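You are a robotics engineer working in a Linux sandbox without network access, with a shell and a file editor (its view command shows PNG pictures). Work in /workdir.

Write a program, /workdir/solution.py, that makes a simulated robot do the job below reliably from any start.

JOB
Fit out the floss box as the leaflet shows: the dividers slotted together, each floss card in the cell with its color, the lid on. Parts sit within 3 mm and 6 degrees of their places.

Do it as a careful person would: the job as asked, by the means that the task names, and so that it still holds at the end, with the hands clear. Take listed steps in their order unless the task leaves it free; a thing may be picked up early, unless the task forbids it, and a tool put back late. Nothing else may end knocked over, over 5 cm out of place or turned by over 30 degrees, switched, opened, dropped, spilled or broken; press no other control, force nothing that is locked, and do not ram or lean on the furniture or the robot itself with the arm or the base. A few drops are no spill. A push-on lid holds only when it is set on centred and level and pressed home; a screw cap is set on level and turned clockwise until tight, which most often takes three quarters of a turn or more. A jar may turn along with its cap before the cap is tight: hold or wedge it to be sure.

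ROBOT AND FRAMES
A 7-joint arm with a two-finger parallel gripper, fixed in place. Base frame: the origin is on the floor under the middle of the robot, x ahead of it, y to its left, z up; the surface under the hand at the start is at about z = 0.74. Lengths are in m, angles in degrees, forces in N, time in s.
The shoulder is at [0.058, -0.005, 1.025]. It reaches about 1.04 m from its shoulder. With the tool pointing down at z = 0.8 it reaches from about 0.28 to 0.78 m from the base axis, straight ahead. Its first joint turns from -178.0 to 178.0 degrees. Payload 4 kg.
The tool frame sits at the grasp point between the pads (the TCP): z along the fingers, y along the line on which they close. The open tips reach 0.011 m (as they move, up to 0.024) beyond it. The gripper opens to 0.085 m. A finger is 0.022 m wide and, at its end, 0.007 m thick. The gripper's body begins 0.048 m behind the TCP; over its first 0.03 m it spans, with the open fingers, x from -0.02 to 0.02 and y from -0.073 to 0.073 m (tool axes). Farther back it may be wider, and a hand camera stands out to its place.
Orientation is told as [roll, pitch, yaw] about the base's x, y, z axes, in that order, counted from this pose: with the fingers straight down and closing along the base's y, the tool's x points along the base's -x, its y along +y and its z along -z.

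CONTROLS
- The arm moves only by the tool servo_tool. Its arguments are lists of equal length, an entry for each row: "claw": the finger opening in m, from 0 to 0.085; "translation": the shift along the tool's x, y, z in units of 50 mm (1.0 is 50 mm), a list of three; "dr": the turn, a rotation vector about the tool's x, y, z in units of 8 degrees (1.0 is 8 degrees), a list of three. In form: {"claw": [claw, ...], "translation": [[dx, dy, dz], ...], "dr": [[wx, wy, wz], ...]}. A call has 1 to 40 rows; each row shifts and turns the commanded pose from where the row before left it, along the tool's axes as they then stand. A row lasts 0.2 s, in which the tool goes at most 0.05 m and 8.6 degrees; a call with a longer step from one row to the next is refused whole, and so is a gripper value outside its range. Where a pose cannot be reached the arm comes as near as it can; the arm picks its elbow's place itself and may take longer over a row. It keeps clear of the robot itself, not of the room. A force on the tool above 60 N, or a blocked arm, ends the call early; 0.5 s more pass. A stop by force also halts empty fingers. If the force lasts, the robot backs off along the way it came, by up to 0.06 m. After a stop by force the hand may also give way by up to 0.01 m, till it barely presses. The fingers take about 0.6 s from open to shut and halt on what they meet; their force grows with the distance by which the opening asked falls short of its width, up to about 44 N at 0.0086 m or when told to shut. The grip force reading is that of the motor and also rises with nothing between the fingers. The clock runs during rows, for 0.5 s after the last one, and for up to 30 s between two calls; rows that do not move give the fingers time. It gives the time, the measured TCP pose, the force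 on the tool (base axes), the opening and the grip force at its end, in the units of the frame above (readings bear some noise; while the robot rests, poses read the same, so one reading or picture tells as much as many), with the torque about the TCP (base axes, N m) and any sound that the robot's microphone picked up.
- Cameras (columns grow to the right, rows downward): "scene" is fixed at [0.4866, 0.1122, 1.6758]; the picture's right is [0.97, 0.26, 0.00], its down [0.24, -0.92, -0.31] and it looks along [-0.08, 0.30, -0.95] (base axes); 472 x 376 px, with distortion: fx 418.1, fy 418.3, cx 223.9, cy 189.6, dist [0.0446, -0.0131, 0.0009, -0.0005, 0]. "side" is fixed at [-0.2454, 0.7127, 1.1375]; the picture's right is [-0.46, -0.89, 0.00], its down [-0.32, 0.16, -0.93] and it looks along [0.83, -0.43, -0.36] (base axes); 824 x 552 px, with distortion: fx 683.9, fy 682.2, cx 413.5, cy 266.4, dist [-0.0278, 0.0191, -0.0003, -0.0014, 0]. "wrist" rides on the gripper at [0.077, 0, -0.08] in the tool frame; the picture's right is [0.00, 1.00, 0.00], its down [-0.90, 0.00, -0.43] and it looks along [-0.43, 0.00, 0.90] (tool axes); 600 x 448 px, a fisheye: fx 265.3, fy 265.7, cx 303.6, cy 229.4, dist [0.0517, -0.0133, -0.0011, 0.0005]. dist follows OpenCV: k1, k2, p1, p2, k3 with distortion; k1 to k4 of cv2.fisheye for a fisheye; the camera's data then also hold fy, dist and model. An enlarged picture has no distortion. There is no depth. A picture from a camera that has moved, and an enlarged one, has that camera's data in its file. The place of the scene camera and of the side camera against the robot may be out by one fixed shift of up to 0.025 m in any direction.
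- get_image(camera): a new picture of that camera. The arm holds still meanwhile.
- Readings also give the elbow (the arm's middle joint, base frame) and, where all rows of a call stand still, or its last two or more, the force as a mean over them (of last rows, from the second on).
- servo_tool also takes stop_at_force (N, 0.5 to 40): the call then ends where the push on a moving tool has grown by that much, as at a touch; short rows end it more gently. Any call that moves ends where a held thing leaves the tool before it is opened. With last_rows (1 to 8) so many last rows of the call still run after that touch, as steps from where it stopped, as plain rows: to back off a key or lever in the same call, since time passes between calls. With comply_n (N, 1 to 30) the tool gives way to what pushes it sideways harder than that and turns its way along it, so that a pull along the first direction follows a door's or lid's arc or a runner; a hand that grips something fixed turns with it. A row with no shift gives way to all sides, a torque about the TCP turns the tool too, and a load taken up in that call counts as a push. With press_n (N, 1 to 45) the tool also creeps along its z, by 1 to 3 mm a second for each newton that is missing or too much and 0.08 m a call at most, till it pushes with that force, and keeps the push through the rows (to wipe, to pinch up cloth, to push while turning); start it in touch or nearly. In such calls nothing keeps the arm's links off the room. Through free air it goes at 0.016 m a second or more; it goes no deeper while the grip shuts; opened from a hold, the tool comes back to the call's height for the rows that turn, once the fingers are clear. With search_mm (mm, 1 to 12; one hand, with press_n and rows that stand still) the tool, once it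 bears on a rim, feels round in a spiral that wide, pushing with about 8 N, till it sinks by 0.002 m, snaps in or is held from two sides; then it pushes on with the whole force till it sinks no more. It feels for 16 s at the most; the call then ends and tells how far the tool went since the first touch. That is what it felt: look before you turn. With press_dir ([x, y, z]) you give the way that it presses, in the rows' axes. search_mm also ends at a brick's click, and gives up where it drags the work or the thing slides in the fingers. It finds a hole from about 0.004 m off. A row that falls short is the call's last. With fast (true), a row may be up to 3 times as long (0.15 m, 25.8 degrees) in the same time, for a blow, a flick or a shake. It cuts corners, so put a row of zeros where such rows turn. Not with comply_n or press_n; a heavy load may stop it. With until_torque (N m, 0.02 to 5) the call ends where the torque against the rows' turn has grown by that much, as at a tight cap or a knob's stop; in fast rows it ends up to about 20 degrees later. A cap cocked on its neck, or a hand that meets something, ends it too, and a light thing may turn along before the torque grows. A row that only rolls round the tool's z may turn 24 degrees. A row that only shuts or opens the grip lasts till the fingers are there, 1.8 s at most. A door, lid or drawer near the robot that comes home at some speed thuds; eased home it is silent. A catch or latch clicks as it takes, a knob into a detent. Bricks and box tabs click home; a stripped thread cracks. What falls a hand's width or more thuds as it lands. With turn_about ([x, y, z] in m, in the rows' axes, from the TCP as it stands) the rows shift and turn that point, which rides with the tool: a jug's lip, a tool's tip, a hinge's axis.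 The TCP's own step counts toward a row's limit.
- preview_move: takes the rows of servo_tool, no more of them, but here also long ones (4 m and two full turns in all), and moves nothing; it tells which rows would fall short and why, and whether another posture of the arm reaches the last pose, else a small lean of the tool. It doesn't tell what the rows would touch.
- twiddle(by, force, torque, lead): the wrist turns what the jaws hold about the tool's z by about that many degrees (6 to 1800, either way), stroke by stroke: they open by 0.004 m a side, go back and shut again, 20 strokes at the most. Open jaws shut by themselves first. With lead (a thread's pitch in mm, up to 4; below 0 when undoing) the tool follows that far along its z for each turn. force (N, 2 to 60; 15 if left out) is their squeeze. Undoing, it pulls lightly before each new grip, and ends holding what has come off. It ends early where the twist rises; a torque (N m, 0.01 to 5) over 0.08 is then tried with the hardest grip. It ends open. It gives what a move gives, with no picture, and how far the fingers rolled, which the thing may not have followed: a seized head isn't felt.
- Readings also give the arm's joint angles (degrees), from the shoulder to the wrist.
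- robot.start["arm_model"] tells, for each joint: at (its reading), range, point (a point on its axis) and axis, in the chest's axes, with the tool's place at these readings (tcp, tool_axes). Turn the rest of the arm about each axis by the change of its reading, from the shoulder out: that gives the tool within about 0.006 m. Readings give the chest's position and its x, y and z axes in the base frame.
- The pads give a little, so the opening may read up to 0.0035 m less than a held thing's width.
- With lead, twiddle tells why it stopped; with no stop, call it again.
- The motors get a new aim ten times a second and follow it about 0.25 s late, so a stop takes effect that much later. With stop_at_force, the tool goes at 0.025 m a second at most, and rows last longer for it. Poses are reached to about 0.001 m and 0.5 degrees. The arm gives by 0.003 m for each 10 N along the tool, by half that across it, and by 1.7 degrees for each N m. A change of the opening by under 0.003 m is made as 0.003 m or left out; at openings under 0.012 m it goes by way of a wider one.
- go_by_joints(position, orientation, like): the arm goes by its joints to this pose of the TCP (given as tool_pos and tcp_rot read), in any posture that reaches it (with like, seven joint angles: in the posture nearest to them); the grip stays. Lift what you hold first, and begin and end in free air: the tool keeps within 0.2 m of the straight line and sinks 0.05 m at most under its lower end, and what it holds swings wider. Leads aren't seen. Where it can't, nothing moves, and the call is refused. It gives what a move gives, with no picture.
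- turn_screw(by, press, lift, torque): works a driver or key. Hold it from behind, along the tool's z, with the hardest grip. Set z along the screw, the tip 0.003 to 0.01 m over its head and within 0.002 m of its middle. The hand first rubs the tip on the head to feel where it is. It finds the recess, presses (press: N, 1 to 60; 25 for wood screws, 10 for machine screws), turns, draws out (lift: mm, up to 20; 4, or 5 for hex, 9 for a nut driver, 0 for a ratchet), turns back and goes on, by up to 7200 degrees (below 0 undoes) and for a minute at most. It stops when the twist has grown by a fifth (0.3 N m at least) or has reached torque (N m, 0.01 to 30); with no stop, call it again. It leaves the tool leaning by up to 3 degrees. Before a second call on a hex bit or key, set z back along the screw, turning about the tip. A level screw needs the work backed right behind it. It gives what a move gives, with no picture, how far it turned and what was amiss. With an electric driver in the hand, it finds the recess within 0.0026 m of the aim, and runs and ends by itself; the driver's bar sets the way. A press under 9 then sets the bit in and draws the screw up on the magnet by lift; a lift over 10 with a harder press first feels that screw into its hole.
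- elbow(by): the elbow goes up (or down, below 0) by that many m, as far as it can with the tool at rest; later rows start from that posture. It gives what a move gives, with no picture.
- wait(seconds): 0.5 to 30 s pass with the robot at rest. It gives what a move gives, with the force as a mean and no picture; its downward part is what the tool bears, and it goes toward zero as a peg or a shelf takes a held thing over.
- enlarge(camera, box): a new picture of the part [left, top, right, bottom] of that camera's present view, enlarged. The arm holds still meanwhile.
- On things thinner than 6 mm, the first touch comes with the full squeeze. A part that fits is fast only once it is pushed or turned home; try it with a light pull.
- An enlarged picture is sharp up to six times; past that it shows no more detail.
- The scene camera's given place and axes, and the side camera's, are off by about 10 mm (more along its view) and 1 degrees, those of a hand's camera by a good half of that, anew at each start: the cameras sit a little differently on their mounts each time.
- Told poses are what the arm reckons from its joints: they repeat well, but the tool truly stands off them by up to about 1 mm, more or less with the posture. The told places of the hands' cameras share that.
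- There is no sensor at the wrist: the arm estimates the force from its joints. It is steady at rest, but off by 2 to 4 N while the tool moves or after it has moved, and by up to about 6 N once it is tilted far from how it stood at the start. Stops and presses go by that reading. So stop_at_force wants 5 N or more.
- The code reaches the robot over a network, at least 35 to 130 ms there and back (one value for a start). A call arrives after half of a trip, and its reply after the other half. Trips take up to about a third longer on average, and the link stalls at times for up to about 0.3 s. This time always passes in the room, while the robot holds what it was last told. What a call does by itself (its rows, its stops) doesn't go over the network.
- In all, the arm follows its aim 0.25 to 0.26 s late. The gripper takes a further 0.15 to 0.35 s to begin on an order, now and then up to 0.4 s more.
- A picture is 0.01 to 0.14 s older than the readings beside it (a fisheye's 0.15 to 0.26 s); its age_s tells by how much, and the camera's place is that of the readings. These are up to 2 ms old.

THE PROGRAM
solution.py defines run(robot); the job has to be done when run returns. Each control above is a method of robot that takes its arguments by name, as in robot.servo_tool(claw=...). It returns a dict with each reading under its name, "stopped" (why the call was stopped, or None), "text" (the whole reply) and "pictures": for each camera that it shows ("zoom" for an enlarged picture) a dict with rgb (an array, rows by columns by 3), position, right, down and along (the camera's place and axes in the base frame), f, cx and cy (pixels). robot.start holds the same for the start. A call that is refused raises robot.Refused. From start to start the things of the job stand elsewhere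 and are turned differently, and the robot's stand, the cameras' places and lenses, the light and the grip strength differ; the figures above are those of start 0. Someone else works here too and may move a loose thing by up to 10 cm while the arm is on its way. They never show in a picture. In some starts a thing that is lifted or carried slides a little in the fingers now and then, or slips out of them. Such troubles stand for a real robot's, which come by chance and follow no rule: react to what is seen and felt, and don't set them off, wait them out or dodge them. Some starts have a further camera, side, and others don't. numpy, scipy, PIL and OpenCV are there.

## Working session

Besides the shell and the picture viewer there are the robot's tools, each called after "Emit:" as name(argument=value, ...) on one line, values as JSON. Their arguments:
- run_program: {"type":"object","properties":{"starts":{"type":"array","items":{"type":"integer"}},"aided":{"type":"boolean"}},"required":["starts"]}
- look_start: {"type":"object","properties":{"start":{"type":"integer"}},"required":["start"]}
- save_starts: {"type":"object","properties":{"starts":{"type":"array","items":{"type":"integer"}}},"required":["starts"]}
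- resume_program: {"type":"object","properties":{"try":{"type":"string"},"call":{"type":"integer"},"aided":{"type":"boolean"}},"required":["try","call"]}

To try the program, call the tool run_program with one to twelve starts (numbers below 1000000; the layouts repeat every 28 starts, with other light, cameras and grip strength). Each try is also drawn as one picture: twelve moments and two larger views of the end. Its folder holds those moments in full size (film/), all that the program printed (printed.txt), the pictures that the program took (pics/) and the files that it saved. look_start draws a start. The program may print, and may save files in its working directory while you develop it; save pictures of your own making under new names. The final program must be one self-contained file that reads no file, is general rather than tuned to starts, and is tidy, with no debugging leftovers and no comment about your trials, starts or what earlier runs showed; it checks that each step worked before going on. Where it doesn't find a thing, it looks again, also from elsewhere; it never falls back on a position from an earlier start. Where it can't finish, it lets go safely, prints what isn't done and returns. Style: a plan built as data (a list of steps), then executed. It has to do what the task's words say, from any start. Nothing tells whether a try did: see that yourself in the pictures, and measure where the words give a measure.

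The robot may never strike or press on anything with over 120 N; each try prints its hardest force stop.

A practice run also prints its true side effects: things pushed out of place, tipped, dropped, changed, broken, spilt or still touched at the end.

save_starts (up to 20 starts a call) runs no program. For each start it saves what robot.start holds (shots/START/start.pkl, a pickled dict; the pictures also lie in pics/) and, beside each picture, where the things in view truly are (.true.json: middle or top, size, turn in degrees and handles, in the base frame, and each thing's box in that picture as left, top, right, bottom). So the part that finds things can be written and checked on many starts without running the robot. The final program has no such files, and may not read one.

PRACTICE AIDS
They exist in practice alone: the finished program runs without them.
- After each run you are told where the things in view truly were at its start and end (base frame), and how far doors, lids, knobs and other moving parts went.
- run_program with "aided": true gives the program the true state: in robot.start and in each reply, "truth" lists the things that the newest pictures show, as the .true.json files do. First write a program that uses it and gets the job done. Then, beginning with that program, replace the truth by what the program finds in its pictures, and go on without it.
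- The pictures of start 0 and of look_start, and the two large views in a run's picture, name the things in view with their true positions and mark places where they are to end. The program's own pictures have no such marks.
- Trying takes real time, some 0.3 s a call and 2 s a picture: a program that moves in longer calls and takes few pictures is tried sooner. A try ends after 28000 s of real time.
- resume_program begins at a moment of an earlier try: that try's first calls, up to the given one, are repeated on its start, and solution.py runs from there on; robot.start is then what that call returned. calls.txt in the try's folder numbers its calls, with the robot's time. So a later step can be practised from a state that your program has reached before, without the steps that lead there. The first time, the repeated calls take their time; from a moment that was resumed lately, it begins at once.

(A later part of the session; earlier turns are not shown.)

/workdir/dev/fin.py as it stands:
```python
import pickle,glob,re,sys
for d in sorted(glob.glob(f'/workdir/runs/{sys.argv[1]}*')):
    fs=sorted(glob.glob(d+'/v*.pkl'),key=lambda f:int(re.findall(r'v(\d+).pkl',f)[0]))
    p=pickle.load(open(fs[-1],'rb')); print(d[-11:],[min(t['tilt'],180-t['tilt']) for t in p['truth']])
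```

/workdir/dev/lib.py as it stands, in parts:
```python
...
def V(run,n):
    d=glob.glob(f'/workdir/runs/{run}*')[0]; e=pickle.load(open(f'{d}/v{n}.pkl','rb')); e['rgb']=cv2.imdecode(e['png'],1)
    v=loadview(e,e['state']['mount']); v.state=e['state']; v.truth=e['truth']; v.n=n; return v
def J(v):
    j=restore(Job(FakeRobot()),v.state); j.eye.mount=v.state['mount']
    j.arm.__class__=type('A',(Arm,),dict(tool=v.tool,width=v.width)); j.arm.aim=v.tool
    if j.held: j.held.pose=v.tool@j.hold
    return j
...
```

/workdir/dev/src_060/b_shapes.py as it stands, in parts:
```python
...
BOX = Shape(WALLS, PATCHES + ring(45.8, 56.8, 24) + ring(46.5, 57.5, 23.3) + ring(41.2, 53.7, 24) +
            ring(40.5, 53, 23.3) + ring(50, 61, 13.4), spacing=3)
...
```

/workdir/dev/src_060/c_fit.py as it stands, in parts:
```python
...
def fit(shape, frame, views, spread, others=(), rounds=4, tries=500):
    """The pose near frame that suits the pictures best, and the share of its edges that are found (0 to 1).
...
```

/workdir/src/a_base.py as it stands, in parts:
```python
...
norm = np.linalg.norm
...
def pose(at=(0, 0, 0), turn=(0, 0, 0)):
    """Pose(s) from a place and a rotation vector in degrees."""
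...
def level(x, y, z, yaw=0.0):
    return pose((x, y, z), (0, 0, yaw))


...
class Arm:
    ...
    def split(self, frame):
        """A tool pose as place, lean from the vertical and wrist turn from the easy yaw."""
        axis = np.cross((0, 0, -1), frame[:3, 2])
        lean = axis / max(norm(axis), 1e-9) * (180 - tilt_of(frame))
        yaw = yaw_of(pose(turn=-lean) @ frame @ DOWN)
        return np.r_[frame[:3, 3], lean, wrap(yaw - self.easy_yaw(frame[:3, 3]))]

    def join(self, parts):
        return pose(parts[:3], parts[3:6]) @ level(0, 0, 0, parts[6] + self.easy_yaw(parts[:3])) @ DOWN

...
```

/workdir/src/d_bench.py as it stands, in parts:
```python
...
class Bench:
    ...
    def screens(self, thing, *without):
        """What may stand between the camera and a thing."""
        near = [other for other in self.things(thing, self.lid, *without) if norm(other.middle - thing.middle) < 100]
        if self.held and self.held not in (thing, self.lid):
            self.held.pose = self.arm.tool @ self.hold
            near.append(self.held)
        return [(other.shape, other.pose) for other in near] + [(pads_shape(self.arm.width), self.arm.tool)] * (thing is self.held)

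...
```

Emit:
run_program(starts=[44,41,46,49,50,53], aided=true)

```text
start 44: the program ran to its end; ended at 866 s after 571 calls; force stops 0; side effects: none; picture: runs/061_start44/film.png
truly, at the start (base frame, m): floss box middle [0.503, 0.435, 0.758], turned 52.0 degrees; comb strip middle [0.613, 0.13, 0.762], turned 45.0 degrees; comb strip middle [0.643, 0.1, 0.762], turned 45.0 degrees; tab divider middle [0.494, 0.251, 0.769], turned -45.0 degrees; tab divider middle [0.523, 0.221, 0.769], turned -45.0 degrees; tab divider middle [0.553, 0.191, 0.769], turned -45.0 degrees; tab divider middle [0.582, 0.161, 0.769], turned -45.0 degrees; floss card middle [0.337, 0.604, 0.77], turned -45.0 degrees; floss card middle [0.237, 0.569, 0.77], turned -45.0 degrees; floss card middle [0.402, 0.538, 0.77], turned -45.0 degrees; floss card middle [0.272, 0.669, 0.77], turned -45.0 degrees; floss card middle [0.302, 0.504, 0.77], turned -45.0 degrees; floss card middle [0.27, 0.536, 0.77], turned -45.0 degrees; floss card middle [0.369, 0.571, 0.77], turned -45.0 degrees; floss card middle [0.335, 0.471, 0.77], turned -45.0 degrees; floss card middle [0.304, 0.636, 0.77], turned -45.0 degrees
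truly, at the end (base frame, m): floss box middle [0.5, 0.436, 0.758], turned 52.0 degrees; comb strip middle [0.492, 0.442, 0.76], turned 52.0 degrees; comb strip middle [0.508, 0.43, 0.76], turned 52.0 degrees; tab divider middle [0.516, 0.457, 0.767], turned -128.0 degrees; tab divider middle [0.506, 0.443, 0.767], turned -128.0 degrees; tab divider middle [0.495, 0.43, 0.767], turned 52.0 degrees; tab divider middle [0.484, 0.416, 0.767], turned -128.0 degrees; floss card middle [0.454, 0.43, 0.769], turned -129.0 degrees; floss card middle [0.464, 0.443, 0.769], turned -129.0 degrees; floss card middle [0.474, 0.457, 0.769], turned -128.0 degrees; floss card middle [0.485, 0.47, 0.769], turned -128.0 degrees; floss card middle [0.495, 0.483, 0.769], turned -128.0 degrees; floss card middle [0.504, 0.39, 0.769], turned -128.0 degrees; floss card middle [0.516, 0.403, 0.769], turned -128.0 degrees; floss card middle [0.526, 0.416, 0.769], turned -128.0 degrees; floss card middle [0.536, 0.43, 0.769], turned -128.0 degrees
The floss box is fitted out and closed.

start 41: the program ran to its end; ended at 850 s after 600 calls; force stops 0; side effects: none; picture: runs/061_start41/film.png
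truly, at the start (base frame, m): floss box middle [0.535, 0.465, 0.758], turned 50.0 degrees; comb strip middle [0.654, 0.18, 0.762], turned 45.0 degrees; comb strip middle [0.684, 0.15, 0.762], turned 45.0 degrees; tab divider middle [0.534, 0.3, 0.769], turned -45.0 degrees; tab divider middle [0.564, 0.27, 0.769], turned -45.0 degrees; tab divider middle [0.594, 0.241, 0.769], turned -45.0 degrees; tab divider middle [0.623, 0.211, 0.769], turned -45.0 degrees; floss card middle [0.372, 0.639, 0.77], turned -45.0 degrees; floss card middle [0.273, 0.604, 0.77], turned -45.0 degrees; floss card middle [0.437, 0.574, 0.77], turned -45.0 degrees; floss card middle [0.307, 0.704, 0.77], turned -45.0 degrees; floss card middle [0.338, 0.539, 0.77], turned -45.0 degrees; floss card middle [0.305, 0.572, 0.77], turned -45.0 degrees; floss card middle [0.405, 0.606, 0.77], turned -45.0 degrees; floss card middle [0.37, 0.507, 0.77], turned -45.0 degrees; floss card middle [0.34, 0.671, 0.77], turned -45.0 degrees
truly, at the end (base frame, m): floss box middle [0.534, 0.466, 0.758], turned 49.0 degrees; comb strip middle [0.527, 0.473, 0.76], turned 49.0 degrees; comb strip middle [0.542, 0.46, 0.76], turned 49.0 degrees; tab divider middle [0.551, 0.485, 0.767], turned -132.0 degrees; tab divider middle [0.54, 0.473, 0.767], turned -131.0 degrees; tab divider middle [0.529, 0.46, 0.767], turned -131.0 degrees; tab divider middle [0.517, 0.447, 0.767], turned -131.0 degrees; floss card middle [0.486, 0.462, 0.769], turned -132.0 degrees; floss card middle [0.499, 0.474, 0.769], turned -132.0 degrees; floss card middle [0.509, 0.487, 0.769], turned -132.0 degrees; floss card middle [0.521, 0.5, 0.769], turned -132.0 degrees; floss card middle [0.532, 0.513, 0.769], turned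 -132.0 degrees; floss card middle [0.536, 0.42, 0.769], turned -132.0 degrees; floss card middle [0.547, 0.433, 0.769], turned -132.0 degrees; floss card middle [0.558, 0.445, 0.769], turned -132.0 degrees; floss card middle [0.569, 0.458, 0.769], turned -132.0 degrees
The floss box is fitted out and closed.

start 46: the program ran to its end; ended at 1487 s after 955 calls; force stops 0; side effects: none; picture: runs/061_start46/film.png
truly, at the start (base frame, m): floss box middle [0.443, 0.331, 0.758], turned 55.0 degrees; comb strip middle [0.615, 0.052, 0.762], turned 46.0 degrees; comb strip middle [0.646, 0.023, 0.762], turned 46.0 degrees; tab divider middle [0.493, 0.17, 0.769], turned -44.0 degrees; tab divider middle [0.523, 0.141, 0.769], turned -44.0 degrees; tab divider middle [0.553, 0.112, 0.769], turned -44.0 degrees; tab divider middle [0.584, 0.083, 0.769], turned -44.0 degrees; floss card middle [0.337, 0.533, 0.77], turned -45.0 degrees; floss card middle [0.237, 0.498, 0.77], turned -45.0 degrees; floss card middle [0.402, 0.468, 0.77], turned -45.0 degrees; floss card middle [0.272, 0.598, 0.77], turned -45.0 degrees; floss card middle [0.302, 0.433, 0.77], turned -45.0 degrees; floss card middle [0.27, 0.466, 0.77], turned -45.0 degrees; floss card middle [0.369, 0.5, 0.77], turned -45.0 degrees; floss card middle [0.335, 0.401, 0.77], turned -45.0 degrees; floss card middle [0.304, 0.565, 0.77], turned -45.0 degrees
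truly, at the end (base frame, m): floss box middle [0.442, 0.33, 0.758], turned 56.0 degrees; comb strip middle [0.434, 0.335, 0.76], turned 56.0 degrees; comb strip middle [0.45, 0.324, 0.76], turned 56.0 degrees; tab divider middle [0.456, 0.351, 0.767], turned -124.0 degrees; tab divider middle [0.447, 0.337, 0.767], turned -124.0 degrees; tab divider middle [0.437, 0.322, 0.768], turned -123.0 degrees; tab divider middle [0.428, 0.308, 0.768], turned -122.0 degrees; floss card middle [0.396, 0.32, 0.769], turned -124.0 degrees; floss card middle [0.406, 0.334, 0.769], turned -124.0 degrees; floss card middle [0.416, 0.348, 0.769], turned -124.0 degrees; floss card middle [0.425, 0.363, 0.769], turned -124.0 degrees; floss card middle [0.434, 0.376, 0.769], turned -124.0 degrees; floss card middle [0.45, 0.284, 0.769], turned -124.0 degrees; floss card middle [0.46, 0.298, 0.769], turned -124.0 degrees; floss card middle [0.469, 0.312, 0.769], turned -124.0 degrees; floss card middle [0.48, 0.326, 0.769], turned -124.0 degrees
The floss box is fitted out and closed.

start 49: the program ran to its end; ended at 698 s after 500 calls; force stops 0; side effects: none; picture: runs/061_start49/film.png
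truly, at the start (base frame, m): floss box middle [0.536, 0.327, 0.758], turned -70.0 degrees; comb strip middle [0.654, 0.039, 0.762], turned 45.0 degrees; comb strip middle [0.684, 0.009, 0.762], turned 45.0 degrees; tab divider middle [0.534, 0.159, 0.769], turned -45.0 degrees; tab divider middle [0.564, 0.129, 0.769], turned -45.0 degrees; tab divider middle [0.594, 0.099, 0.769], turned -45.0 degrees; tab divider middle [0.623, 0.07, 0.769], turned -45.0 degrees; floss card middle [0.372, 0.497, 0.77], turned -45.0 degrees; floss card middle [0.273, 0.463, 0.77], turned -45.0 degrees; floss card middle [0.437, 0.432, 0.77], turned -45.0 degrees; floss card middle [0.307, 0.563, 0.77], turned -45.0 degrees; floss card middle [0.338, 0.398, 0.77], turned -45.0 degrees; floss card middle [0.305, 0.43, 0.77], turned -45.0 degrees; floss card middle [0.405, 0.465, 0.77], turned -45.0 degrees; floss card middle [0.37, 0.365, 0.77], turned -45.0 degrees; floss card middle [0.34, 0.53, 0.77], turned -45.0 degrees
truly, at the end (base frame, m): floss box middle [0.535, 0.325, 0.758], turned -69.0 degrees; comb strip middle [0.525, 0.322, 0.76], turned 111.0 degrees; comb strip middle [0.544, 0.329, 0.76], turned 111.0 degrees; tab divider middle [0.526, 0.349, 0.767], turned -69.0 degrees; tab divider middle [0.532, 0.333, 0.767], turned -69.0 degrees; tab divider middle [0.538, 0.317, 0.767], turned -69.0 degrees; tab divider middle [0.544, 0.301, 0.767], turned -69.0 degrees; floss card middle [0.553, 0.369, 0.769], turned -68.0 degrees; floss card middle [0.56, 0.354, 0.769], turned -69.0 degrees; floss card middle [0.565, 0.337, 0.769], turned -69.0 degrees; floss card middle [0.572, 0.32, 0.769], turned -69.0 degrees; floss card middle [0.578, 0.305, 0.769], turned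 -68.0 degrees; floss card middle [0.492, 0.346, 0.769], turned -69.0 degrees; floss card middle [0.499, 0.33, 0.769], turned -68.0 degrees; floss card middle [0.505, 0.313, 0.769], turned -69.0 degrees; floss card middle [0.512, 0.298, 0.769], turned -68.0 degrees
The floss box is fitted out and closed.

start 50: the program ran to its end; ended at 690 s after 483 calls; force stops 0; side effects: none; picture: runs/061_start50/film.png
truly, at the start (base frame, m): floss box middle [0.506, 0.463, 0.758], turned 122.0 degrees; comb strip middle [0.663, 0.175, 0.762], turned 47.0 degrees; comb strip middle [0.694, 0.147, 0.762], turned 47.0 degrees; tab divider middle [0.54, 0.292, 0.769], turned -43.0 degrees; tab divider middle [0.57, 0.263, 0.769], turned -43.0 degrees; tab divider middle [0.601, 0.234, 0.769], turned -43.0 degrees; tab divider middle [0.631, 0.206, 0.769], turned -43.0 degrees; floss card middle [0.372, 0.639, 0.77], turned -45.0 degrees; floss card middle [0.273, 0.604, 0.77], turned -45.0 degrees; floss card middle [0.437, 0.574, 0.77], turned -45.0 degrees; floss card middle [0.307, 0.704, 0.77], turned -45.0 degrees; floss card middle [0.338, 0.539, 0.77], turned -45.0 degrees; floss card middle [0.305, 0.572, 0.77], turned -45.0 degrees; floss card middle [0.405, 0.606, 0.77], turned -45.0 degrees; floss card middle [0.37, 0.507, 0.77], turned -45.0 degrees; floss card middle [0.34, 0.671, 0.77], turned -45.0 degrees
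truly, at the end (base frame, m): floss box middle [0.506, 0.464, 0.758], turned 125.0 degrees; comb strip middle [0.515, 0.47, 0.76], turned 124.0 degrees; comb strip middle [0.498, 0.459, 0.76], turned 124.0 degrees; tab divider middle [0.492, 0.485, 0.768], turned -56.0 degrees; tab divider middle [0.501, 0.471, 0.767], turned -56.0 degrees; tab divider middle [0.511, 0.457, 0.767], turned -56.0 degrees; tab divider middle [0.52, 0.444, 0.767], turned -56.0 degrees; floss card middle [0.5, 0.418, 0.769], turned -55.0 degrees; floss card middle [0.49, 0.432, 0.769], turned -55.0 degrees; floss card middle [0.481, 0.446, 0.769], turned -55.0 degrees; floss card middle [0.47, 0.461, 0.769], turned -55.0 degrees; floss card middle [0.461, 0.474, 0.769], turned -55.0 degrees; floss card middle [0.553, 0.455, 0.769], turned -55.0 degrees; floss card middle [0.543, 0.469, 0.769], turned -55.0 degrees; floss card middle [0.533, 0.482, 0.769], turned -55.0 degrees; floss card middle [0.524, 0.496, 0.769], turned -55.0 degrees
The floss box is fitted out and closed.

start 53: the program ran to its end; ended at 1195 s after 737 calls; force stops 0; side effects: none; picture: runs/061_start53/film.png
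truly, at the start (base frame, m): floss box middle [0.491, 0.445, 0.758], turned 160.0 degrees; comb strip middle [0.654, 0.18, 0.762], turned 45.0 degrees; comb strip middle [0.684, 0.15, 0.762], turned 45.0 degrees; tab divider middle [0.534, 0.3, 0.769], turned -45.0 degrees; tab divider middle [0.564, 0.27, 0.769], turned -45.0 degrees; tab divider middle [0.594, 0.241, 0.769], turned -45.0 degrees; tab divider middle [0.623, 0.211, 0.769], turned -45.0 degrees; floss card middle [0.372, 0.639, 0.77], turned -45.0 degrees; floss card middle [0.273, 0.604, 0.77], turned -45.0 degrees; floss card middle [0.437, 0.574, 0.77], turned -45.0 degrees; floss card middle [0.307, 0.704, 0.77], turned -45.0 degrees; floss card middle [0.338, 0.539, 0.77], turned -45.0 degrees; floss card middle [0.305, 0.572, 0.77], turned -45.0 degrees; floss card middle [0.405, 0.606, 0.77], turned -45.0 degrees; floss card middle [0.37, 0.507, 0.77], turned -45.0 degrees; floss card middle [0.34, 0.671, 0.77], turned -45.0 degrees
truly, at the end (base frame, m): floss box middle [0.492, 0.446, 0.758], turned 161.0 degrees; comb strip middle [0.496, 0.455, 0.76], turned -19.0 degrees; comb strip middle [0.489, 0.436, 0.76], turned -20.0 degrees; tab divider middle [0.468, 0.454, 0.767], turned -20.0 degrees; tab divider middle [0.484, 0.448, 0.767], turned -20.0 degrees; tab divider middle [0.5, 0.443, 0.767], turned -20.0 degrees; tab divider middle [0.516, 0.437, 0.767], turned -19.0 degrees; floss card middle [0.514, 0.404, 0.769], turned -20.0 degrees; floss card middle [0.497, 0.41, 0.769], turned -19.0 degrees; floss card middle [0.482, 0.416, 0.769], turned -20.0 degrees; floss card middle [0.465, 0.421, 0.769], turned -20.0 degrees; floss card middle [0.449, 0.427, 0.769], turned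 -20.0 degrees; floss card middle [0.535, 0.465, 0.769], turned -20.0 degrees; floss card middle [0.518, 0.471, 0.769], turned -19.0 degrees; floss card middle [0.702, 0.379, 0.787], turned 127.0 degrees; floss card middle [0.34, 0.671, 0.77], turned -45.0 degrees
Stopped at 'second row of cards': there is no room to take the pink card. Not done: second row of cards, lid
```

```bash
cd /workdir; python dev/fin.py 061; for s in 44 41 46 53; do echo == $s; grep -c . runs/061_start$s/log.txt; grep "TROUBLE\|FAILED\|make_room\|push \|put_down\|shelves\|tip_over" runs/061_start$s/log.txt | cut -c1-100 | head -40; done; grep -v "^    move\|^  view" runs/061_start53/log.txt | tail -42 | cut -c1-190
```

```text
061_start41 [0, 0, 0, 0, 0, 0, 0, 0, 0, 0, 0, 0, 0, 0, 0, 0]
061_start44 [0, 0, 0, 0, 0, 0, 0, 0, 0, 0, 0, 0, 0, 0, 0, 0]
061_start46 [0, 0, 0, 0, 0, 2, 1, 0, 0, 0, 0, 0, 0, 0, 0, 0]
061_start49 [0, 0, 0, 0, 1, 0, 0, 0, 0, 0, 0, 0, 0, 0, 0, 0]
061_start50 [0, 0, 0, 1, 0, 0, 0, 0, 0, 0, 0, 0, 0, 0, 0, 0]
061_start53 [0, 0, 0, 0, 0, 0, 0, 0, 0, 0, 0, 0, 0, 0, 90, 0]
== 44
979
TROUBLE the tab divider slipped out
 shelves tab divider call 140
 put_down tab divider call 158
TROUBLE the lid does not go on
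 put_down lid call 489
== 41
1032
== 46
1719
TROUBLE the lid does not go on
 put_down lid call 490
 tip_over orange card call 560
 tip_over yellow card call 604
 tip_over green card call 672
 tip_over green card call 678
 tip_over orange card call 845
 tip_over orange card call 851
 tip_over yellow card call 859
== 53
1053
TROUBLE the green card slipped out
TROUBLE the pink card slipped out
 shelves pink card call 388
TROUBLE the fingers missed the pink card
TROUBLE the fingers missed the pink card
TROUBLE the fingers missed the pink card
 push pink card call 439
 shelves pink card call 457
TROUBLE the fingers missed the pink card
TROUBLE the fingers missed the pink card
TROUBLE the fingers missed the pink card
 push pink card call 508
TROUBLE the fingers missed the pink card
TROUBLE the fingers missed the pink card
 make_room pink card call 549
 push pink card call 549
TROUBLE there is no room to take the pink card
TROUBLE the fingers missed the pink card
TROUBLE the fingers missed the pink card
TROUBLE the fingers missed the pink card
 push pink card call 601
 make_room pink card call 601
 shelves pink card call 605
TROUBLE the fingers missed the pink card
TROUBLE the fingers missed the pink card
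TROUBLE the fingers missed the pink card
 push pink card call 658
 make_room pink card call 669
 push pink card call 669
TROUBLE there is no room to take the pink card
 make_room pink card call 679
 push pink card call 679
TROUBLE there is no room to take the pink card
 make_room pink card call 692
 push pink card call 692
TROUBLE there is no room to take the pink card
 make_room pink card call 700
 push pink card call 700
TROUBLE there is no room to take the pink card
 make_room pink card call 708
 UNWIND [-5.9, 81.5, -53.3, 41.2, 3.0, 67.5, 2.5]
 search pink card 13 v184 at [677.7 366. ] 1.31 0.53/0.85* [668.1 385.6 786.9] y28.0 t90.1 ERR[-0.4  0.4 -0.1] ty-44.0 tt90
 push pink card call 658
 search pink card 13 v187 at [706.9 369.3] 1.25 0.50/0.85* 0.41/0.84 0.40/0.85 0.31/0.77 [688.5 395.8 787.2] y38.6 t91.1 ERR[-0.8  0.7 -0.2] ty127.0 tt90
 make_room pink card call 669
 push pink card call 669
TROUBLE there is no room to take the pink card
 UNWIND [7.5, 72.3, -51.8, 16.7, 22.9, 94.6, 8.2]
 search pink card 13 v190 at [701.2 379.7] 1.25 0.51/0.81* [688.4 395.9 786.8] y38.6 t90.9 ERR[-0.9  0.8 -0.5] ty127.0 tt90
 make_room pink card call 679
 push pink card call 679
TROUBLE there is no room to take the pink card
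 UNWIND [6.6, 73.2, -65.1, 19.3, 35.3, 93.9, 5.8]
 UNWIND [-2.2, 49.5, -56.1, 98.9, 84.2, 37.4, -65.7]
 search pink card 13 v193 at [701.1 379.8] 1.28 0.52/0.81* [688.1 395.6 786.6] y39.1 t90.2 ERR[-1.2  0.6 -0.5] ty127.0 tt90
 make_room pink card call 692
 push pink card call 692
TROUBLE there is no room to take the pink card
 search pink card 13 v196 at [700.8 379.6] 1.34 0.55/0.83* [688.7 395.3 787.1] y38.6 t90.3 ERR[-0.7  0.2 -0. ] ty127.0 tt90
 make_room pink card call 700
 push pink card call 700
TROUBLE there is no room to take the pink card
 search pink card 13 v199 at [701.3 379.2] 1.26 0.51/0.82* [688.5 395.6 787.2] y37.6 t90.6 ERR[-0.9  0.5  0. ] ty127.0 tt90
 make_room pink card call 708
 push pink card call 708
TROUBLE there is no room to take the pink card
 search pink card 13 v202 at [701.1 379.5] 1.30 0.53/0.84* [688.6 395.6 787. ] y38.3 t90.4 ERR[-0.7  0.5 -0.1] ty127.0 tt90
 make_room pink card call 716
 push pink card call 716
TROUBLE there is no room to take the pink card
 search pink card 13 v205 at [701.3 379.5] 1.22 0.50/0.78* [688.4 395.7 786.9] y38.2 t90.7 ERR[-0.9  0.7 -0.3] ty127.0 tt90
 make_room pink card call 724
 push pink card call 724
TROUBLE there is no room to take the pink card
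 UNWIND [7.6, 72.4, -56.0, 17.9, 26.8, 94.1, 7.5]
 search pink card 13 v208 at [701.1 379.7] 1.16 0.44/0.84* [688.6 395.3 786.2] y37.7 t90.1 ERR[-0.8  0.2 -0.9] ty127.0 tt90
 make_room pink card call 734
 push pink card call 734
TROUBLE there is no room to take the pink card
TROUBLE there is no room to take the pink card
FAILED second row of cards there is no room to take the pink card
END cpu 142
```

View /workdir/runs/061_start53/film.png

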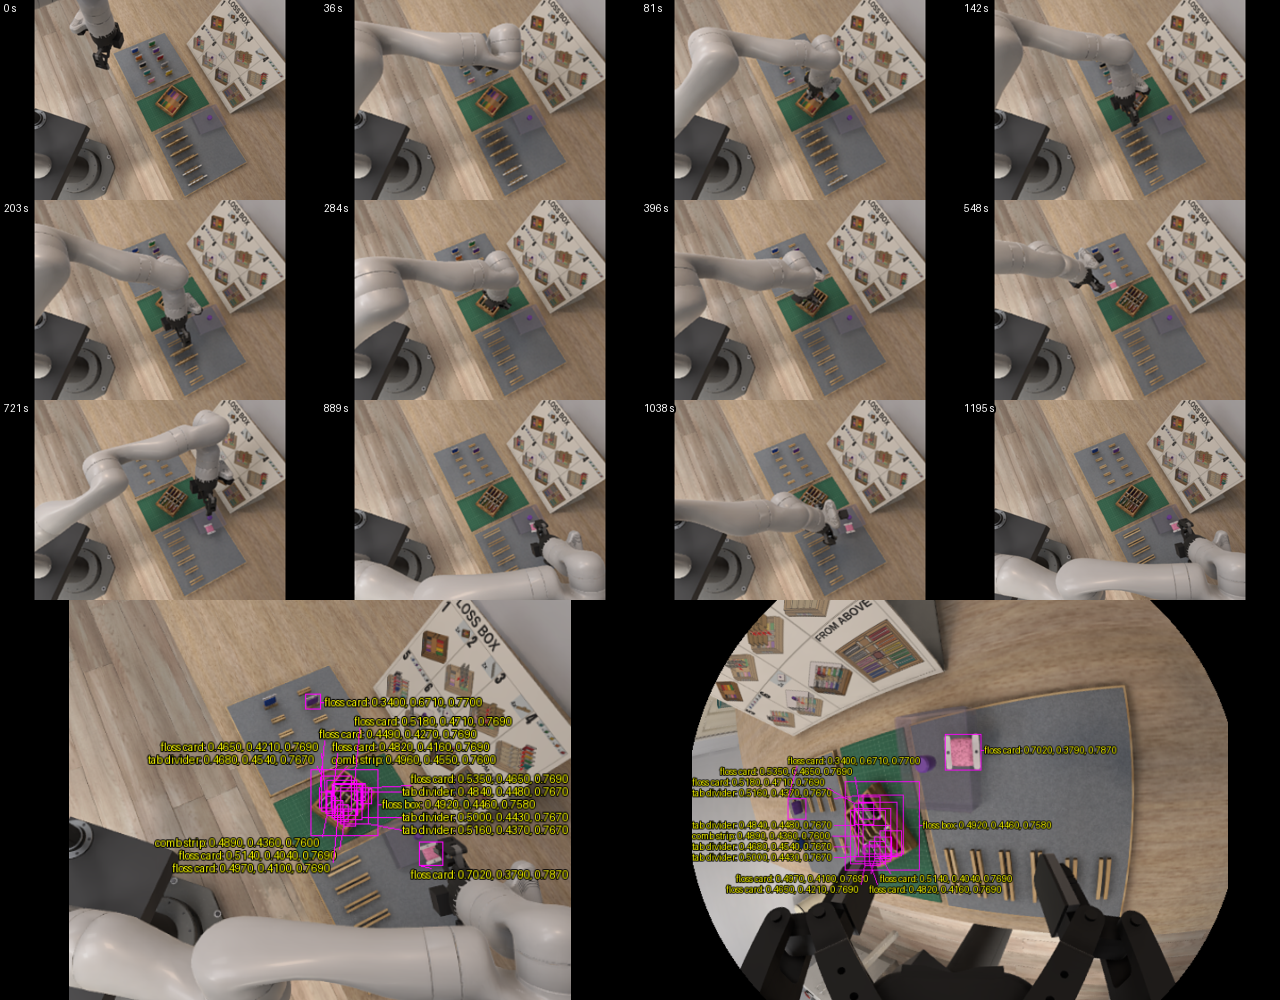

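```bash
cd /workdir; grep -n -B7 "TROUBLE the fingers missed" runs/061_start53/log.txt | grep -v "^--" | cut -c1-170 | head -64; echo; for f in runs/05[2-9]*/log.txt runs/06*/log.txt; do awk '/ take .*card w1.5/{l=$0; n=0; on=1} on&&/^    move/{n++; if($0~/ w[0-7]\.[0-9] /){match($0,/ w[0-9.]+ /); split(l,a," lean "); split(a[2],b," "); if(b[1]>25) printf "%s(%s) ", substr($0,RSTART+2,RLENGTH-3), b[1]; on=0}}' $f; done
```

```text
609-    move c402 t599.3 [642.  358.2 911.2] [21.4 13.4  0.   6. ] e[-0.2 -0.8  0.3] w85.1 j[-17  26  -9  92  13] F[0.8, 0.6, -0.9]  
610-  view 123 call 403
611- search pink card 13 v123 at [626.5 427.9] 1.31 0.55/0.79* [639.6 412.  786.9] y-140.6 t89.6 ERR[-0.4  0.9  0. ] ty-54.0 tt90
612- take pink card w1.5 lean 50 cost 94 claw 16.5 scoop False
613-    move c404 t604.0 [597.9 466.8 814.2] [-31.4 -38.9  -0.    9.8] e[-0.1  0.6 -0.3] w16.1 j[ 18  31  32  81 -16] F[-3.7, 4.7, -1.4]  
614-    move c405 t605.8 [611.3 455.6 800.6] [-31.3 -39.   -0.   11.1] e[ 0.2 -0.1  0.3] w16.1 j[ 18  32  33  79 -16] F[-2.8, 4.8, -2.5]  
615-    move c406 t606.9 [612.2 455.8 807.1] [-31.9 -39.6  -0.   10.8] e w4.4 j[ 18  32  33  80 -16] F[-3.4, 3.6, 3.3]  
616:TROUBLE the fingers missed the pink card
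624-    move c414 t619.5 [642.  359.3 910.5] [21.5 13.2  0.   5.9] e[-0.2  0.3 -0.4] w85.1 j[-25  26  -2  91  11] F[1.4, 0.0, -2.0]  
625-  view 126 call 415
626- search pink card 13 v126 at [626.6 427.9] 1.34 0.55/0.84* [640.6 412.3 786.7] y-140.3 t89.8 ERR[-0.6  1.  -0.2] ty-55.0 tt90
627- take pink card w1.5 lean 50 cost 105 claw 16.5 scoop False
628-    move c416 t624.2 [598.  466.3 814. ] [-30.7 -39.6  -0.   10.6] e[-0.3  0.4 -0.2] w16.8 j[ 11  34  39  81 -18] F[-2.6, 5.4, -2.7]  
629-    move c417 t625.9 [611.3 456.2 799.3] [-30.7 -39.5  -0.   11.8] e[-0.3  0.6 -0.8] w16.3 j[ 11  34  40  78 -18] F[-3.1, 5.0, -1.9]  
630-    move c418 t627.1 [612.4 456.1 805.6] [-31.  -40.2  -0.   11.7] e w4.8 j[ 12  34  40  79 -19] F[-2.8, 5.4, 5.1]  
631:TROUBLE the fingers missed the pink card
639-    move c426 t639.2 [643.  358.7 910.8] [21.4 13.5  0.   5.9] e[ 0.  -0.4 -0.1] w84.9 j[-31  24   3  92  10] F[-0.2, -0.2, -1.1]  
640-  view 129 call 427
641- search pink card 13 v129 at [627.4 428. ] 1.26 0.52/0.78* [641.7 412.3 786.9] y-139.9 t89.8 ERR[-0.7  0.8 -0.1] ty-55.0 tt90
642- take pink card w1.5 lean 50 cost 97 claw 16.5 scoop False
643-    move c428 t644.0 [598.2 464.9 814.5] [-30.  -40.2  -0.   11.2] e[-0.3 -0.2  0.1] w16.8 j[  6  36  45  80 -21] F[-3.9, 5.6, -2.1]  
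644-    move c429 t645.7 [611.9 454.5 800.6] [-30.  -40.2  -0.   12.5] e[-0.1 -0.6  0.3] w16.8 j[  6  37  45  78 -21] F[-3.0, 5.0, -2.3]  
645-    move c430 t646.9 [613.3 455.5 807.8] [-30.3 -41.   -0.   12.2] e w4.4 j[  6  37  46  78 -21] F[-4.1, 4.4, 5.7]  
646:TROUBLE the fingers missed the pink card
693-    move c471 t726.5 [687.3 292.4 910.3] [23.  10.8  0.   5.6] e[ 0.1 -0.2 -0.6] w84.9 j[-28  19   1  95  10] F[0.7, -0.6, -0.4]  
694-  view 140 call 472
695- search pink card 13 v140 at [679.8 362.8] 1.29 0.53/0.80* [692.9 346.5 786.8] y-141.1 t90.0 ERR[ 0.1  0.5 -0.2] ty-56.0 tt90
696- take pink card w1.5 lean 50 cost 78 claw 16.5 scoop False
697-    move c473 t729.5 [702.2 319.6 815.4] [47.4 16.   0.  -8.1] e[-0.   0.3  0.6] w16.1 j[-37  19 -12  87  11] F[1.2, 2.4, -3.9]  
698-    move c474 t731.3 [696.8 334.6 801. ] [47.4 16.   0.  -9.4] e[ 0.  -0.7  0.3] w16.1 j[-37  21 -13  84  11] F[0.4, 1.8, -2.4]  
699-    move c475 t732.6 [697.4 336.1 807.3] [48.3 16.1  0.  -9.2] e w5.5 j[-37  21 -13  84  11] F[0.1, 2.0, 4.8]  
700:TROUBLE the fingers missed the pink card
708-    move c483 t745.9 [687.2 292.3 909.8] [22.9 10.6  0.   5.8] e[-0.2  0.1 -1.1] w85.1 j[-34  20   7  95   9] F[-0.1, -0.2, -1.4]  
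709-  view 143 call 484
710- search pink card 13 v143 at [680.1 362.5] 1.33 0.55/0.84* [692.4 347.3 786.6] y-143.6 t89.9 ERR[ 0.2  0.8 -0.4] ty-56.0 tt90
711- take pink card w1.5 lean 50 cost 79 claw 16.5 scoop False
712-    move c485 t749.0 [700.9 319.6 814.4] [ 47.9  14.3   0.  -10.4] e[ 0.4 -0.1 -0.2] w16.8 j[-43  26  -7  81   9] F[1.3, 0.7, -2.5]  
713-    move c486 t750.7 [696.2 336.6 800.6] [ 47.9  14.3   0.  -11.8] e[0.5 0.7 0.1] w16.8 j[-43  27  -7  78   9] F[0.6, 1.3, -1.6]  
714-    move c487 t751.9 [697.2 337.4 807.4] [ 48.8  14.4   0.  -11.5] e w5.3 j[-43  27  -8  79   9] F[0.9, 1.6, 5.2]  
715:TROUBLE the fingers missed the pink card
723-    move c495 t765.2 [687.8 293.1 910.9] [22.8 10.6  0.   5.8] e[ 0.1 -0.4 -0. ] w84.9 j[-38  19  11  95   8] F[0.6, -0.8, -1.1]  
724-  view 146 call 496
725- search pink card 13 v146 at [680.2 363.8] 1.33 0.55/0.83* [691.2 348.  786.7] y-147.2 t90.0 ERR[ 0.   0.2 -0.3] ty-56.0 tt90
726- take pink card w1.5 lean 50 cost 80 claw 16.5 scoop False
727-    move c497 t768.8 [697.7 320.5 814.4] [ 49.1  10.9   0.  -13.9] e[ 0.1  0.5 -0.3] w16.1 j[-48  37  -3  71   6] F[0.9, 1.3, -1.2]  
728-    move c498 t770.5 [693.7 336.5 800.8] [ 49.   10.9   0.  -15.2] e[-0.1  0.   0.2] w16.1 j[-47  38  -3  69   6] F[0.6, 0.6, -2.4]  
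729-    move c499 t771.5 [694.4 337.5 807.3] [ 49.9  11.    0.  -15. ] e w5.3 j[-48  38  -4  70   7] F[-0.9, 0.7, 4.8]  
730:TROUBLE the fingers missed the pink card
754- take pink card w1.5 lean 50 cost 79 claw 16.5 scoop False
755- UNWIND [4.7, 70.6, -52.1, 26.4, 22.5, 88.1, 6.5]
756-    move c520 t819.5 [698.7 293.4 948.9] [25.   7.1  0.   6.7] e[-0.1  0.6  0.4] w84.9 j[-52  19  22  95   7] F[0.9, 0.6, -1.7]  
757-    move c521 t820.7 [697.8 292.3 975.1] [17.9  5.1  0.   6.7] e[ -1.   -0.5 -64.9] w84.9 j[-46   1  26 107   8] F[0.2, 0.3, 0.0] it fell short 
758-    move c522 t823.4 [716.6 330.  814.5] [ 47.9  12.9   0.  -11.4] e[-0.1 -0.1 -0.4] w16.1 j[-59  18  10  84   4] F[1.3, 1.2, -1.8]  
759-    move c523 t825.1 [712.1 345.6 801.1] [ 47.9  12.9   0.  -12.7] e[-0.2 -0.8  0.4] w16.1 j[-59  19  10  81   4] F[0.7, 0.2, -1.9]  
760-    move c524 t826.5 [713.  346.4 806.7] [ 48.7  13.    0.  -12.6] e w4.8 j[-59  19   9  82   4] F[-0.4, 1.0, 4.2]  
761:TROUBLE the fingers missed the pink card
774- take pink card w1.5 lean 50 cost 85 claw 16.5 scoop False
775- UNWIND [5.0, 72.4, -60.3, 25.1, 30.5, 89.9, 4.8]
776-    move c535 t842.8 [696.4 298.6 948.7] [24.6  7.6  0.   6.9] e[ 0.3 -0.3  0.5] w85.1 j[-60  17  30  97   6] F[0.8, 0.5, -2.0]  
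777-    move c536 t844.0 [695.2 299.1 972.5] [18.1  5.4  0.   6.9] e[ -0.9   0.2 -67.5] w85.1 j[-54   2  34 106   8] F[-0.4, 0.9, -1.2] it fell short 
778-    move c537 t846.6 [715.5 330.5 814.8] [ 48.7  11.4   0.  -14.5] e[-0.3 -0.5  0. ] w16.8 j[-71  24  22  79  -1] F[-0.3, 1.4, -1.4]  
779-    move c538 t848.4 [712.2 347.1 800.6] [ 48.7  11.5   0.  -15.8] e[ 0.3 -0.3 -0. ] w16.8 j[-70  25  21  77  -1] F[0.2, 0.1, -2.2]  
780-    move c539 t849.5 [712.6 347.9 807.4] [ 49.6  11.6   0.  -15.6] e w5.3 j[-71  24  21  78  -1] F[-0.2, 1.7, 5.0]  
781:TROUBLE the fingers missed the pink card

4.4(50) 5.2(50) 4.7(50) 4.4(50) 4.7(50) 6.0(50) 4.7(50) 4.4(50) 4.7(50) 4.4(50) 4.4(50) 4.7(50) 4.4(50) 5.7(50) 5.7(50) 4.7(50) 4.4(50) 4.4(50) 1.6(37) 4.4(50) 4.4(50) 5.2(50) 4.3(50) 5.3(50) 6.1(50) 5.2(50) 5.2(50) 6.1(50) 6.1(50) 6.1(50) 5.5(50) 5.5(50) 5.5(50) 6.1(50) 5.2(50) 5.5(50) 4.3(50) 6.1(50) 5.5(50) 6.1(50) 6.1(50) 6.1(50) 5.5(50) 5.2(50) 6.1(50) 4.9(50) 5.1(50) 5.5(50) 6.8(31) 0.0(34) 0.0(29) 0.0(29) 5.9(32) 6.8(35) 6.3(50) 4.4(50) 4.8(50) 4.4(50) 5.5(50) 5.3(50) 5.3(50) 4.8(50) 5.3(50) 5.3(50) 5.3(50) 5.3(50) 5.3(50) 5.5(50) 4.8(50) 
```

```bash
cd /workdir; for f in runs/05[7-9]*/log.txt runs/06*/log.txt; do awk '/ take .*w(1.5|4) /{l=$0; on=1} on&&/^    move.* e w/{match($0,/ w[0-9.]+ /); split(l,a," lean "); split(a[2],b," "); w=substr($0,RSTART+2,RLENGTH-3); t=(l~/w1.5/)?1.5:4; if(b[1]<=45 && w-t>0.7) printf "%s:%s/%s(%s) ", substr(FILENAME,6,11), w,t, b[1]; on=0}' $f; done; echo; for s in 44 46; do grep -B22 -A3 "TROUBLE the lid does not" runs/061_start$s/log.txt | cut -c1-175; done; grep -c "lid does not go on" runs/05[7-9]*/log.txt runs/06*/log.txt | grep -v ":0"
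```

```text
060_start44:2.9/1.5(13) 
  view 151 call 477
  refit box v[151] q0.67 True [500.8 436.4 748.8] y51.6 t0.0 d[-0.3 -0.2  0. ][ 0.  0. -0.] ERR[0.8 0.4 0.3] ty52.0 tt0
  read tab divider v151 True q0.91 [0.9 0.4 0.4] [-0.2  0.2 -0.1] ERR[-0.1  0.7  1.2] ty-128.0 tt0
 settled tab divider True [1.2 0.3]
    move c478 t749.9 [508.9 459.2 850.2] [  0.1   0.2   0.  -84.1] e[-0.5 -0.4 -0.8] w85.2 j[ 14  54 -12  71 -77] F[-0.8, 1.3, -1.3]  
  view 152 call 479
  refit box v[152] q0.76 True [500.6 436.  748.8] y51.6 t0.0 d[-0.4 -0.1 -0. ][-0. -0. -0.] ERR[0.6 0.  0.3] ty52.0 tt0
  read tab divider v152 True q0.91 [ 0.9 -0.1 -0.2] [ 0.1 -0.4 -0. ] ERR[-0.  -0.5  0.6] ty-128.0 tt0
 settled tab divider True [0.7 0.4]
 take lid w19 lean 0 cost 0 claw 36 scoop False
    move c480 t754.2 [636.1 314.5 834.7] [ 0.   0.1  0.  -0.9] e[ 0.1  0.3 -1.2] w36.4 j[-1 50  1 71 -1] F[-0.2, 0.1, 0.7]  
    move c481 t756.0 [635.7 314.1 812.5] [-0.   0.1  0.  -0.9] e[-0.3 -0.1 -1.4] w36.4 j[-1 52  1 69 -1] F[0.8, 1.3, 1.1]  
    move c482 t757.1 [635.9 313.9 812.8] [-0.   0.1  0.  -0.9] e w19.2 j[-1 52  1 69 -1] F[1.9, 0.4, 1.1]  
    move c483 t760.2 [500.3 436.2 860.7] [ 0.3  0.1  0.  -8.6] e[-0.1  0.4  1. ] w19.2 j[ -3  61   2  68 -10] F[0.9, 1.8, -3.6]  
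  view 153 call 484
  refit box v[153] q0.63 True [501.9 438.2 748.8] y51.6 t0.0 d[ 2.5  0.4 -0. ][-0.  0.  0.] ERR[1.9 2.2 0.3] ty52.0 tt0
  view 154 call 485
  lid hold [ 0.  -0.6 63.1] [ -0.5   0.1 164.7] q0.75
    move c486 t761.8 [502.3 437.  859.1] [ 0.2  0.   0.  -8.6] e[ 0.3 -0.3  0.2] w19.2 j[ -3  60   2  68 -10] F[-0.4, 0.2, -1.9]  
    move c487 t763.6 [502.6 437.5 838.7] [ 0.2  0.   0.  -8.6] e[ 0.6  0.2 -0.2] w19.2 j[ -3  62   2  65 -10] F[-1.3, 2.3, 0.0]  
    move c488 t764.8 [502.6 437.6 838.6] [ 0.2  0.   0.  -8.6] e[0.6 0.3 0.7] w19.2 j[ -3  62   2  65 -10] F[-1.3, 2.5, -0.1]  
    move c489 t767.4 [502.6 438.2 834.7] [ 0.4 -0.2  0.  -8.5] e[0.6 0.9 5.8] w19.2 j[ -3  62   2  64 -10] F[-0.4, 0.5, 1.9] stopped in row 10: the force on the tool changed b
TROUBLE the lid does not go on
 put_down lid call 489
    move c490 t770.4 [596.7 311.8 830.7] [ 0.4  0.   0.  -0.1] e[-0.7 -1.  -0.8] w19.2 j[-2 63  2 64  0] F[0.0, 1.0, 0.8]  
    move c491 t773.5 [595.8 311.7 813. ] [ 0.5 -0.3  0.  -0.1] e[-1.6 -1.1 11.5] w19.2 j[-2 64  2 61  0] F[0.7, -0.1, 0.8] stopped in row 13: the force on the tool changed by 
  refit box v[153] q0.68 True [441.6 329.7 748.4] y55.7 t0.0 d[0.1 1.  0. ][-0.  0. -0.] ERR[-0.4 -0.3 -0.1] ty56.0 tt0
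  read tab divider v153 True q1.00 [-0.4  0.1  0.1] [ 0.2  0.1 -0.2] ERR[ 0.3 -0.5  0.5] ty-124.0 tt0
 settled tab divider True [0.4 0.3]
    move c479 t724.0 [413.9 309.2 842.6] [  0.    0.    0.  -75.9] e[0.1 0.3 0.6] w85.1 j[ 38 100 -29  52 -49] F[0.1, 0.4, -1.4]  
  view 154 call 480
  refit box v[154] q0.67 True [442.5 329.  748.4] y55.7 t0.0 d[-0.1 -1.1  0. ][0. 0. 0.] ERR[ 0.5 -1.  -0.1] ty56.0 tt0
  read tab divider v154 True q0.98 [-0.1  0.1 -0.1] [0.5 0.  0.1] ERR[ 0.2 -0.1  0.3] ty-124.0 tt0
 settled tab divider True [0.2 0.5]
 take lid w19 lean 0 cost 0 claw 36 scoop False
    move c481 t729.0 [720.6 194.5 835.3] [-0.4  0.1  0.   7.8] e[ 0.3  0.8 -0.9] w35.7 j[ 21  37 -19  80  15] F[-0.3, -0.1, -0.5]  
    move c482 t730.8 [719.9 193.8 814.2] [-0.4  0.1  0.   7.9] e[-0.4  0.1 -0. ] w35.7 j[ 21  39 -19  78  15] F[-0.8, 0.6, -1.3]  
    move c483 t732.0 [719.8 193.8 814.2] [-0.4  0.1  0.   7.8] e w19.2 j[ 21  39 -19  78  15] F[-1.2, 1.1, -1.1]  
    move c484 t735.9 [442.6 328.5 859.2] [-0.4 -0.  -0.  -0.4] e[ 0.4 -0.3 -0.1] w19.2 j[ 19  90 -14  54  12] F[-0.3, 0.6, -1.8]  
  view 155 call 485
  refit box v[155] q0.50 True [439.5 326.3 748.4] y55.7 t0.0 d[-3.9  0.9  0. ][-0.   0.  -0.1] ERR[-2.5 -3.7 -0.1] ty56.0 tt0
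  view 156 call 486
  lid hold [ 1.2 -0.7 63.8] [ -0.4   0.1 165.2] q0.79
    move c487 t737.7 [439.1 324.3 858.1] [ 0.3 -0.1  0.  -0.3] e[ 0.2 -0.4 -1.1] w19.2 j[ 19  92 -14  53  13] F[0.3, 0.9, -1.5]  
    move c488 t739.5 [438.7 324.7 839.1] [ 0.3 -0.1  0.  -0.3] e[-0.2 -0.  -0.1] w19.2 j[ 18  93 -15  50  13] F[-0.7, -0.4, -1.3]  
    move c489 t740.8 [438.6 325.1 838.3] [ 0.3 -0.1  0.  -0.4] e[-0.3  0.4  0.1] w19.2 j[ 18  93 -15  50  13] F[-0.7, -0.5, -1.1]  
  TILT c490 servo_tool d2 -0.4/2 red -2.4/6 ora -2.2/8 yel -2.6/8 gre -2.1/6 tea -2.8/6 pur -1.6/9 pin -1.8/9 gry -2.3/7 bla -1.7/6
    move c490 t743.6 [439.3 324.6 832.3] [ 0.5 -0.1  0.  -0.3] e[ 0.4 -0.1  3.1] w19.2 j[ 18  94 -15  49  14] F[-1.4, 1.2, -1.9] stopped in row 11: the force on the tool chang
TROUBLE the lid does not go on
 put_down lid call 490
    move c491 t746.9 [589.6 232.1 832.2] [ 0.2 -0.4  0.   0. ] e[-0.7 -0.   0.4] w19.2 j[ 22  75 -19  59  14] F[-1.2, -0.4, -2.7]  
    move c492 t749.9 [590.5 232.6 815.8] [ 0.2 -0.4  0.   0. ] e[ 0.2  0.5 14. ] w19.2 j[ 21  76 -19  57  14] F[-0.7, -0.4, -1.6] stopped in row 12: the force on the tool chan
runs/061_start44/log.txt:1
runs/061_start46/log.txt:1
```

```bash
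cd /workdir; cat > dev/l1.py <<'E'
exec(open('/workdir/dev/lib.py').read())
import re
for d in sorted(glob.glob('/workdir/runs/05[79]*')+glob.glob('/workdir/runs/06*')):
    L=open(d+'/log.txt').read().split('\n')
    for i,l in enumerate(L):
        if l.startswith('  lid hold'):
            r=[x for x in L[i-3:i] if 'refit box' in x]
            if not r: continue
            n=int(re.findall(r'v\[(\d+)',r[0])[0]); v=V(d.split('/')[-1],n); j=J(v)
            b=[t for t in v.truth if t['name']=='floss box']
            if not b: continue
            c=np.multiply(b[0]['centre'],1000)[:2]; out=[]
            for sp in ((4,4,0,0,0,3),(1,1,0,0,0,1),(.4,.4,0,0,0,.3)):
                F,q=fit(BOX,j.box.pose,[v],sp,j.screens(j.box)); out.append(f"{norm(F[:2,3]-c):.1f} q{q:.2f}")
            m=[]
            for sh in ((8,0),(0,8),(20,10),(-40,30)):
                F,q=fit(BOX,j.box.pose@level(*sh,0),[v],(.4,.4,0,0,0,.3),j.screens(j.box)); m.append(round(q,2))
            print(d[-11:],f"prior {norm(j.box.pose[:2,3]-c):.1f} |",' | '.join(out),m,'FAIL' if any('not go on' in x for x in L[i:i+8]) else '',flush=True)
E
python dev/l1.py
```

```text
057_start30 prior 1.7 | 1.5 q0.63 | 1.5 q0.62 | 1.5 q0.63 [0.42, 0.44, 0.19, 0.23] 
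057_start30 prior 0.9 | 1.3 q0.70 | 1.3 q0.70 | 1.2 q0.70 [0.59, 0.42, 0.27, 0.12] 
059_start29 prior 0.2 | 0.0 q0.65 | 0.2 q0.61 | 0.1 q0.62 [0.5, 0.47, 0.29, 0.18] 
059_start31 prior 0.2 | 0.6 q0.66 | 0.6 q0.66 | 0.5 q0.66 [0.52, 0.41, 0.16, 0.3] 
059_start32 prior 0.8 | 1.4 q0.44 | 1.5 q0.48 | 1.1 q0.38 [0.29, 0.44, 0.19, 0.13] 
059_start33 prior 0.4 | 0.2 q0.63 | 0.2 q0.60 | 0.2 q0.65 [0.6, 0.51, 0.27, 0.13] 
059_start33 prior 0.6 | 2.4 q0.44 | 0.9 q0.49 | 0.4 q0.46 [0.3, 0.46, 0.25, 0.18] 
059_start33 prior 0.2 | 0.6 q0.49 | 0.6 q0.49 | 0.5 q0.49 [0.35, 0.51, 0.27, 0.23] 
059_start34 prior 0.3 | 0.4 q0.51 | 0.4 q0.51 | 0.4 q0.51 [0.43, 0.38, 0.11, 0.21] 
059_start36 prior 1.1 | 0.9 q0.67 | 0.9 q0.67 | 0.9 q0.67 [0.43, 0.59, 0.36, 0.16] 
060_start37 prior 1.3 | 1.4 q0.60 | 1.4 q0.60 | 1.4 q0.59 [0.38, 0.51, 0.32, 0.25] 
060_start38 prior 0.5 | 0.7 q0.50 | 0.8 q0.55 | 0.7 q0.57 [0.51, 0.36, 0.38, 0.37] 
060_start40 prior 0.6 | 0.9 q0.57 | 0.9 q0.57 | 0.9 q0.59 [0.55, 0.37, 0.26, 0.19] 
060_start43 prior 0.5 | 0.4 q0.71 | 0.4 q0.72 | 0.4 q0.72 [0.57, 0.44, 0.15, 0.18] 
060_start45 prior 1.3 | 0.6 q0.68 | 0.6 q0.68 | 0.6 q0.63 [0.45, 0.48, 0.27, 0.2] 
061_start41 prior 0.9 | 1.0 q0.53 | 1.0 q0.53 | 1.0 q0.49 [0.46, 0.39, 0.23, 0.24] 
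061_start44 prior 0.6 | 2.9 q0.63 | 0.7 q0.68 | 0.7 q0.69 [0.55, 0.43, 0.24, 0.2] FAIL
061_start44 prior 0.7 | 0.5 q0.62 | 0.6 q0.60 | 0.6 q0.63 [0.61, 0.36, 0.23, 0.24] 
061_start46 prior 1.1 | 4.5 q0.50 | 1.0 q0.48 | 0.9 q0.49 [0.56, 0.33, 0.26, 0.2] FAIL
061_start46 prior 0.6 | 0.9 q0.58 | 0.8 q0.57 | 0.8 q0.59 [0.47, 0.39, 0.27, 0.21] 
061_start49 prior 0.3 | 0.5 q0.71 | 0.4 q0.70 | 0.4 q0.70 [0.46, 0.62, 0.24, 0.19] 
061_start50 prior 1.2 | 1.5 q0.57 | 1.5 q0.57 | 1.4 q0.57 [0.48, 0.36, 0.17, 0.27] 
```

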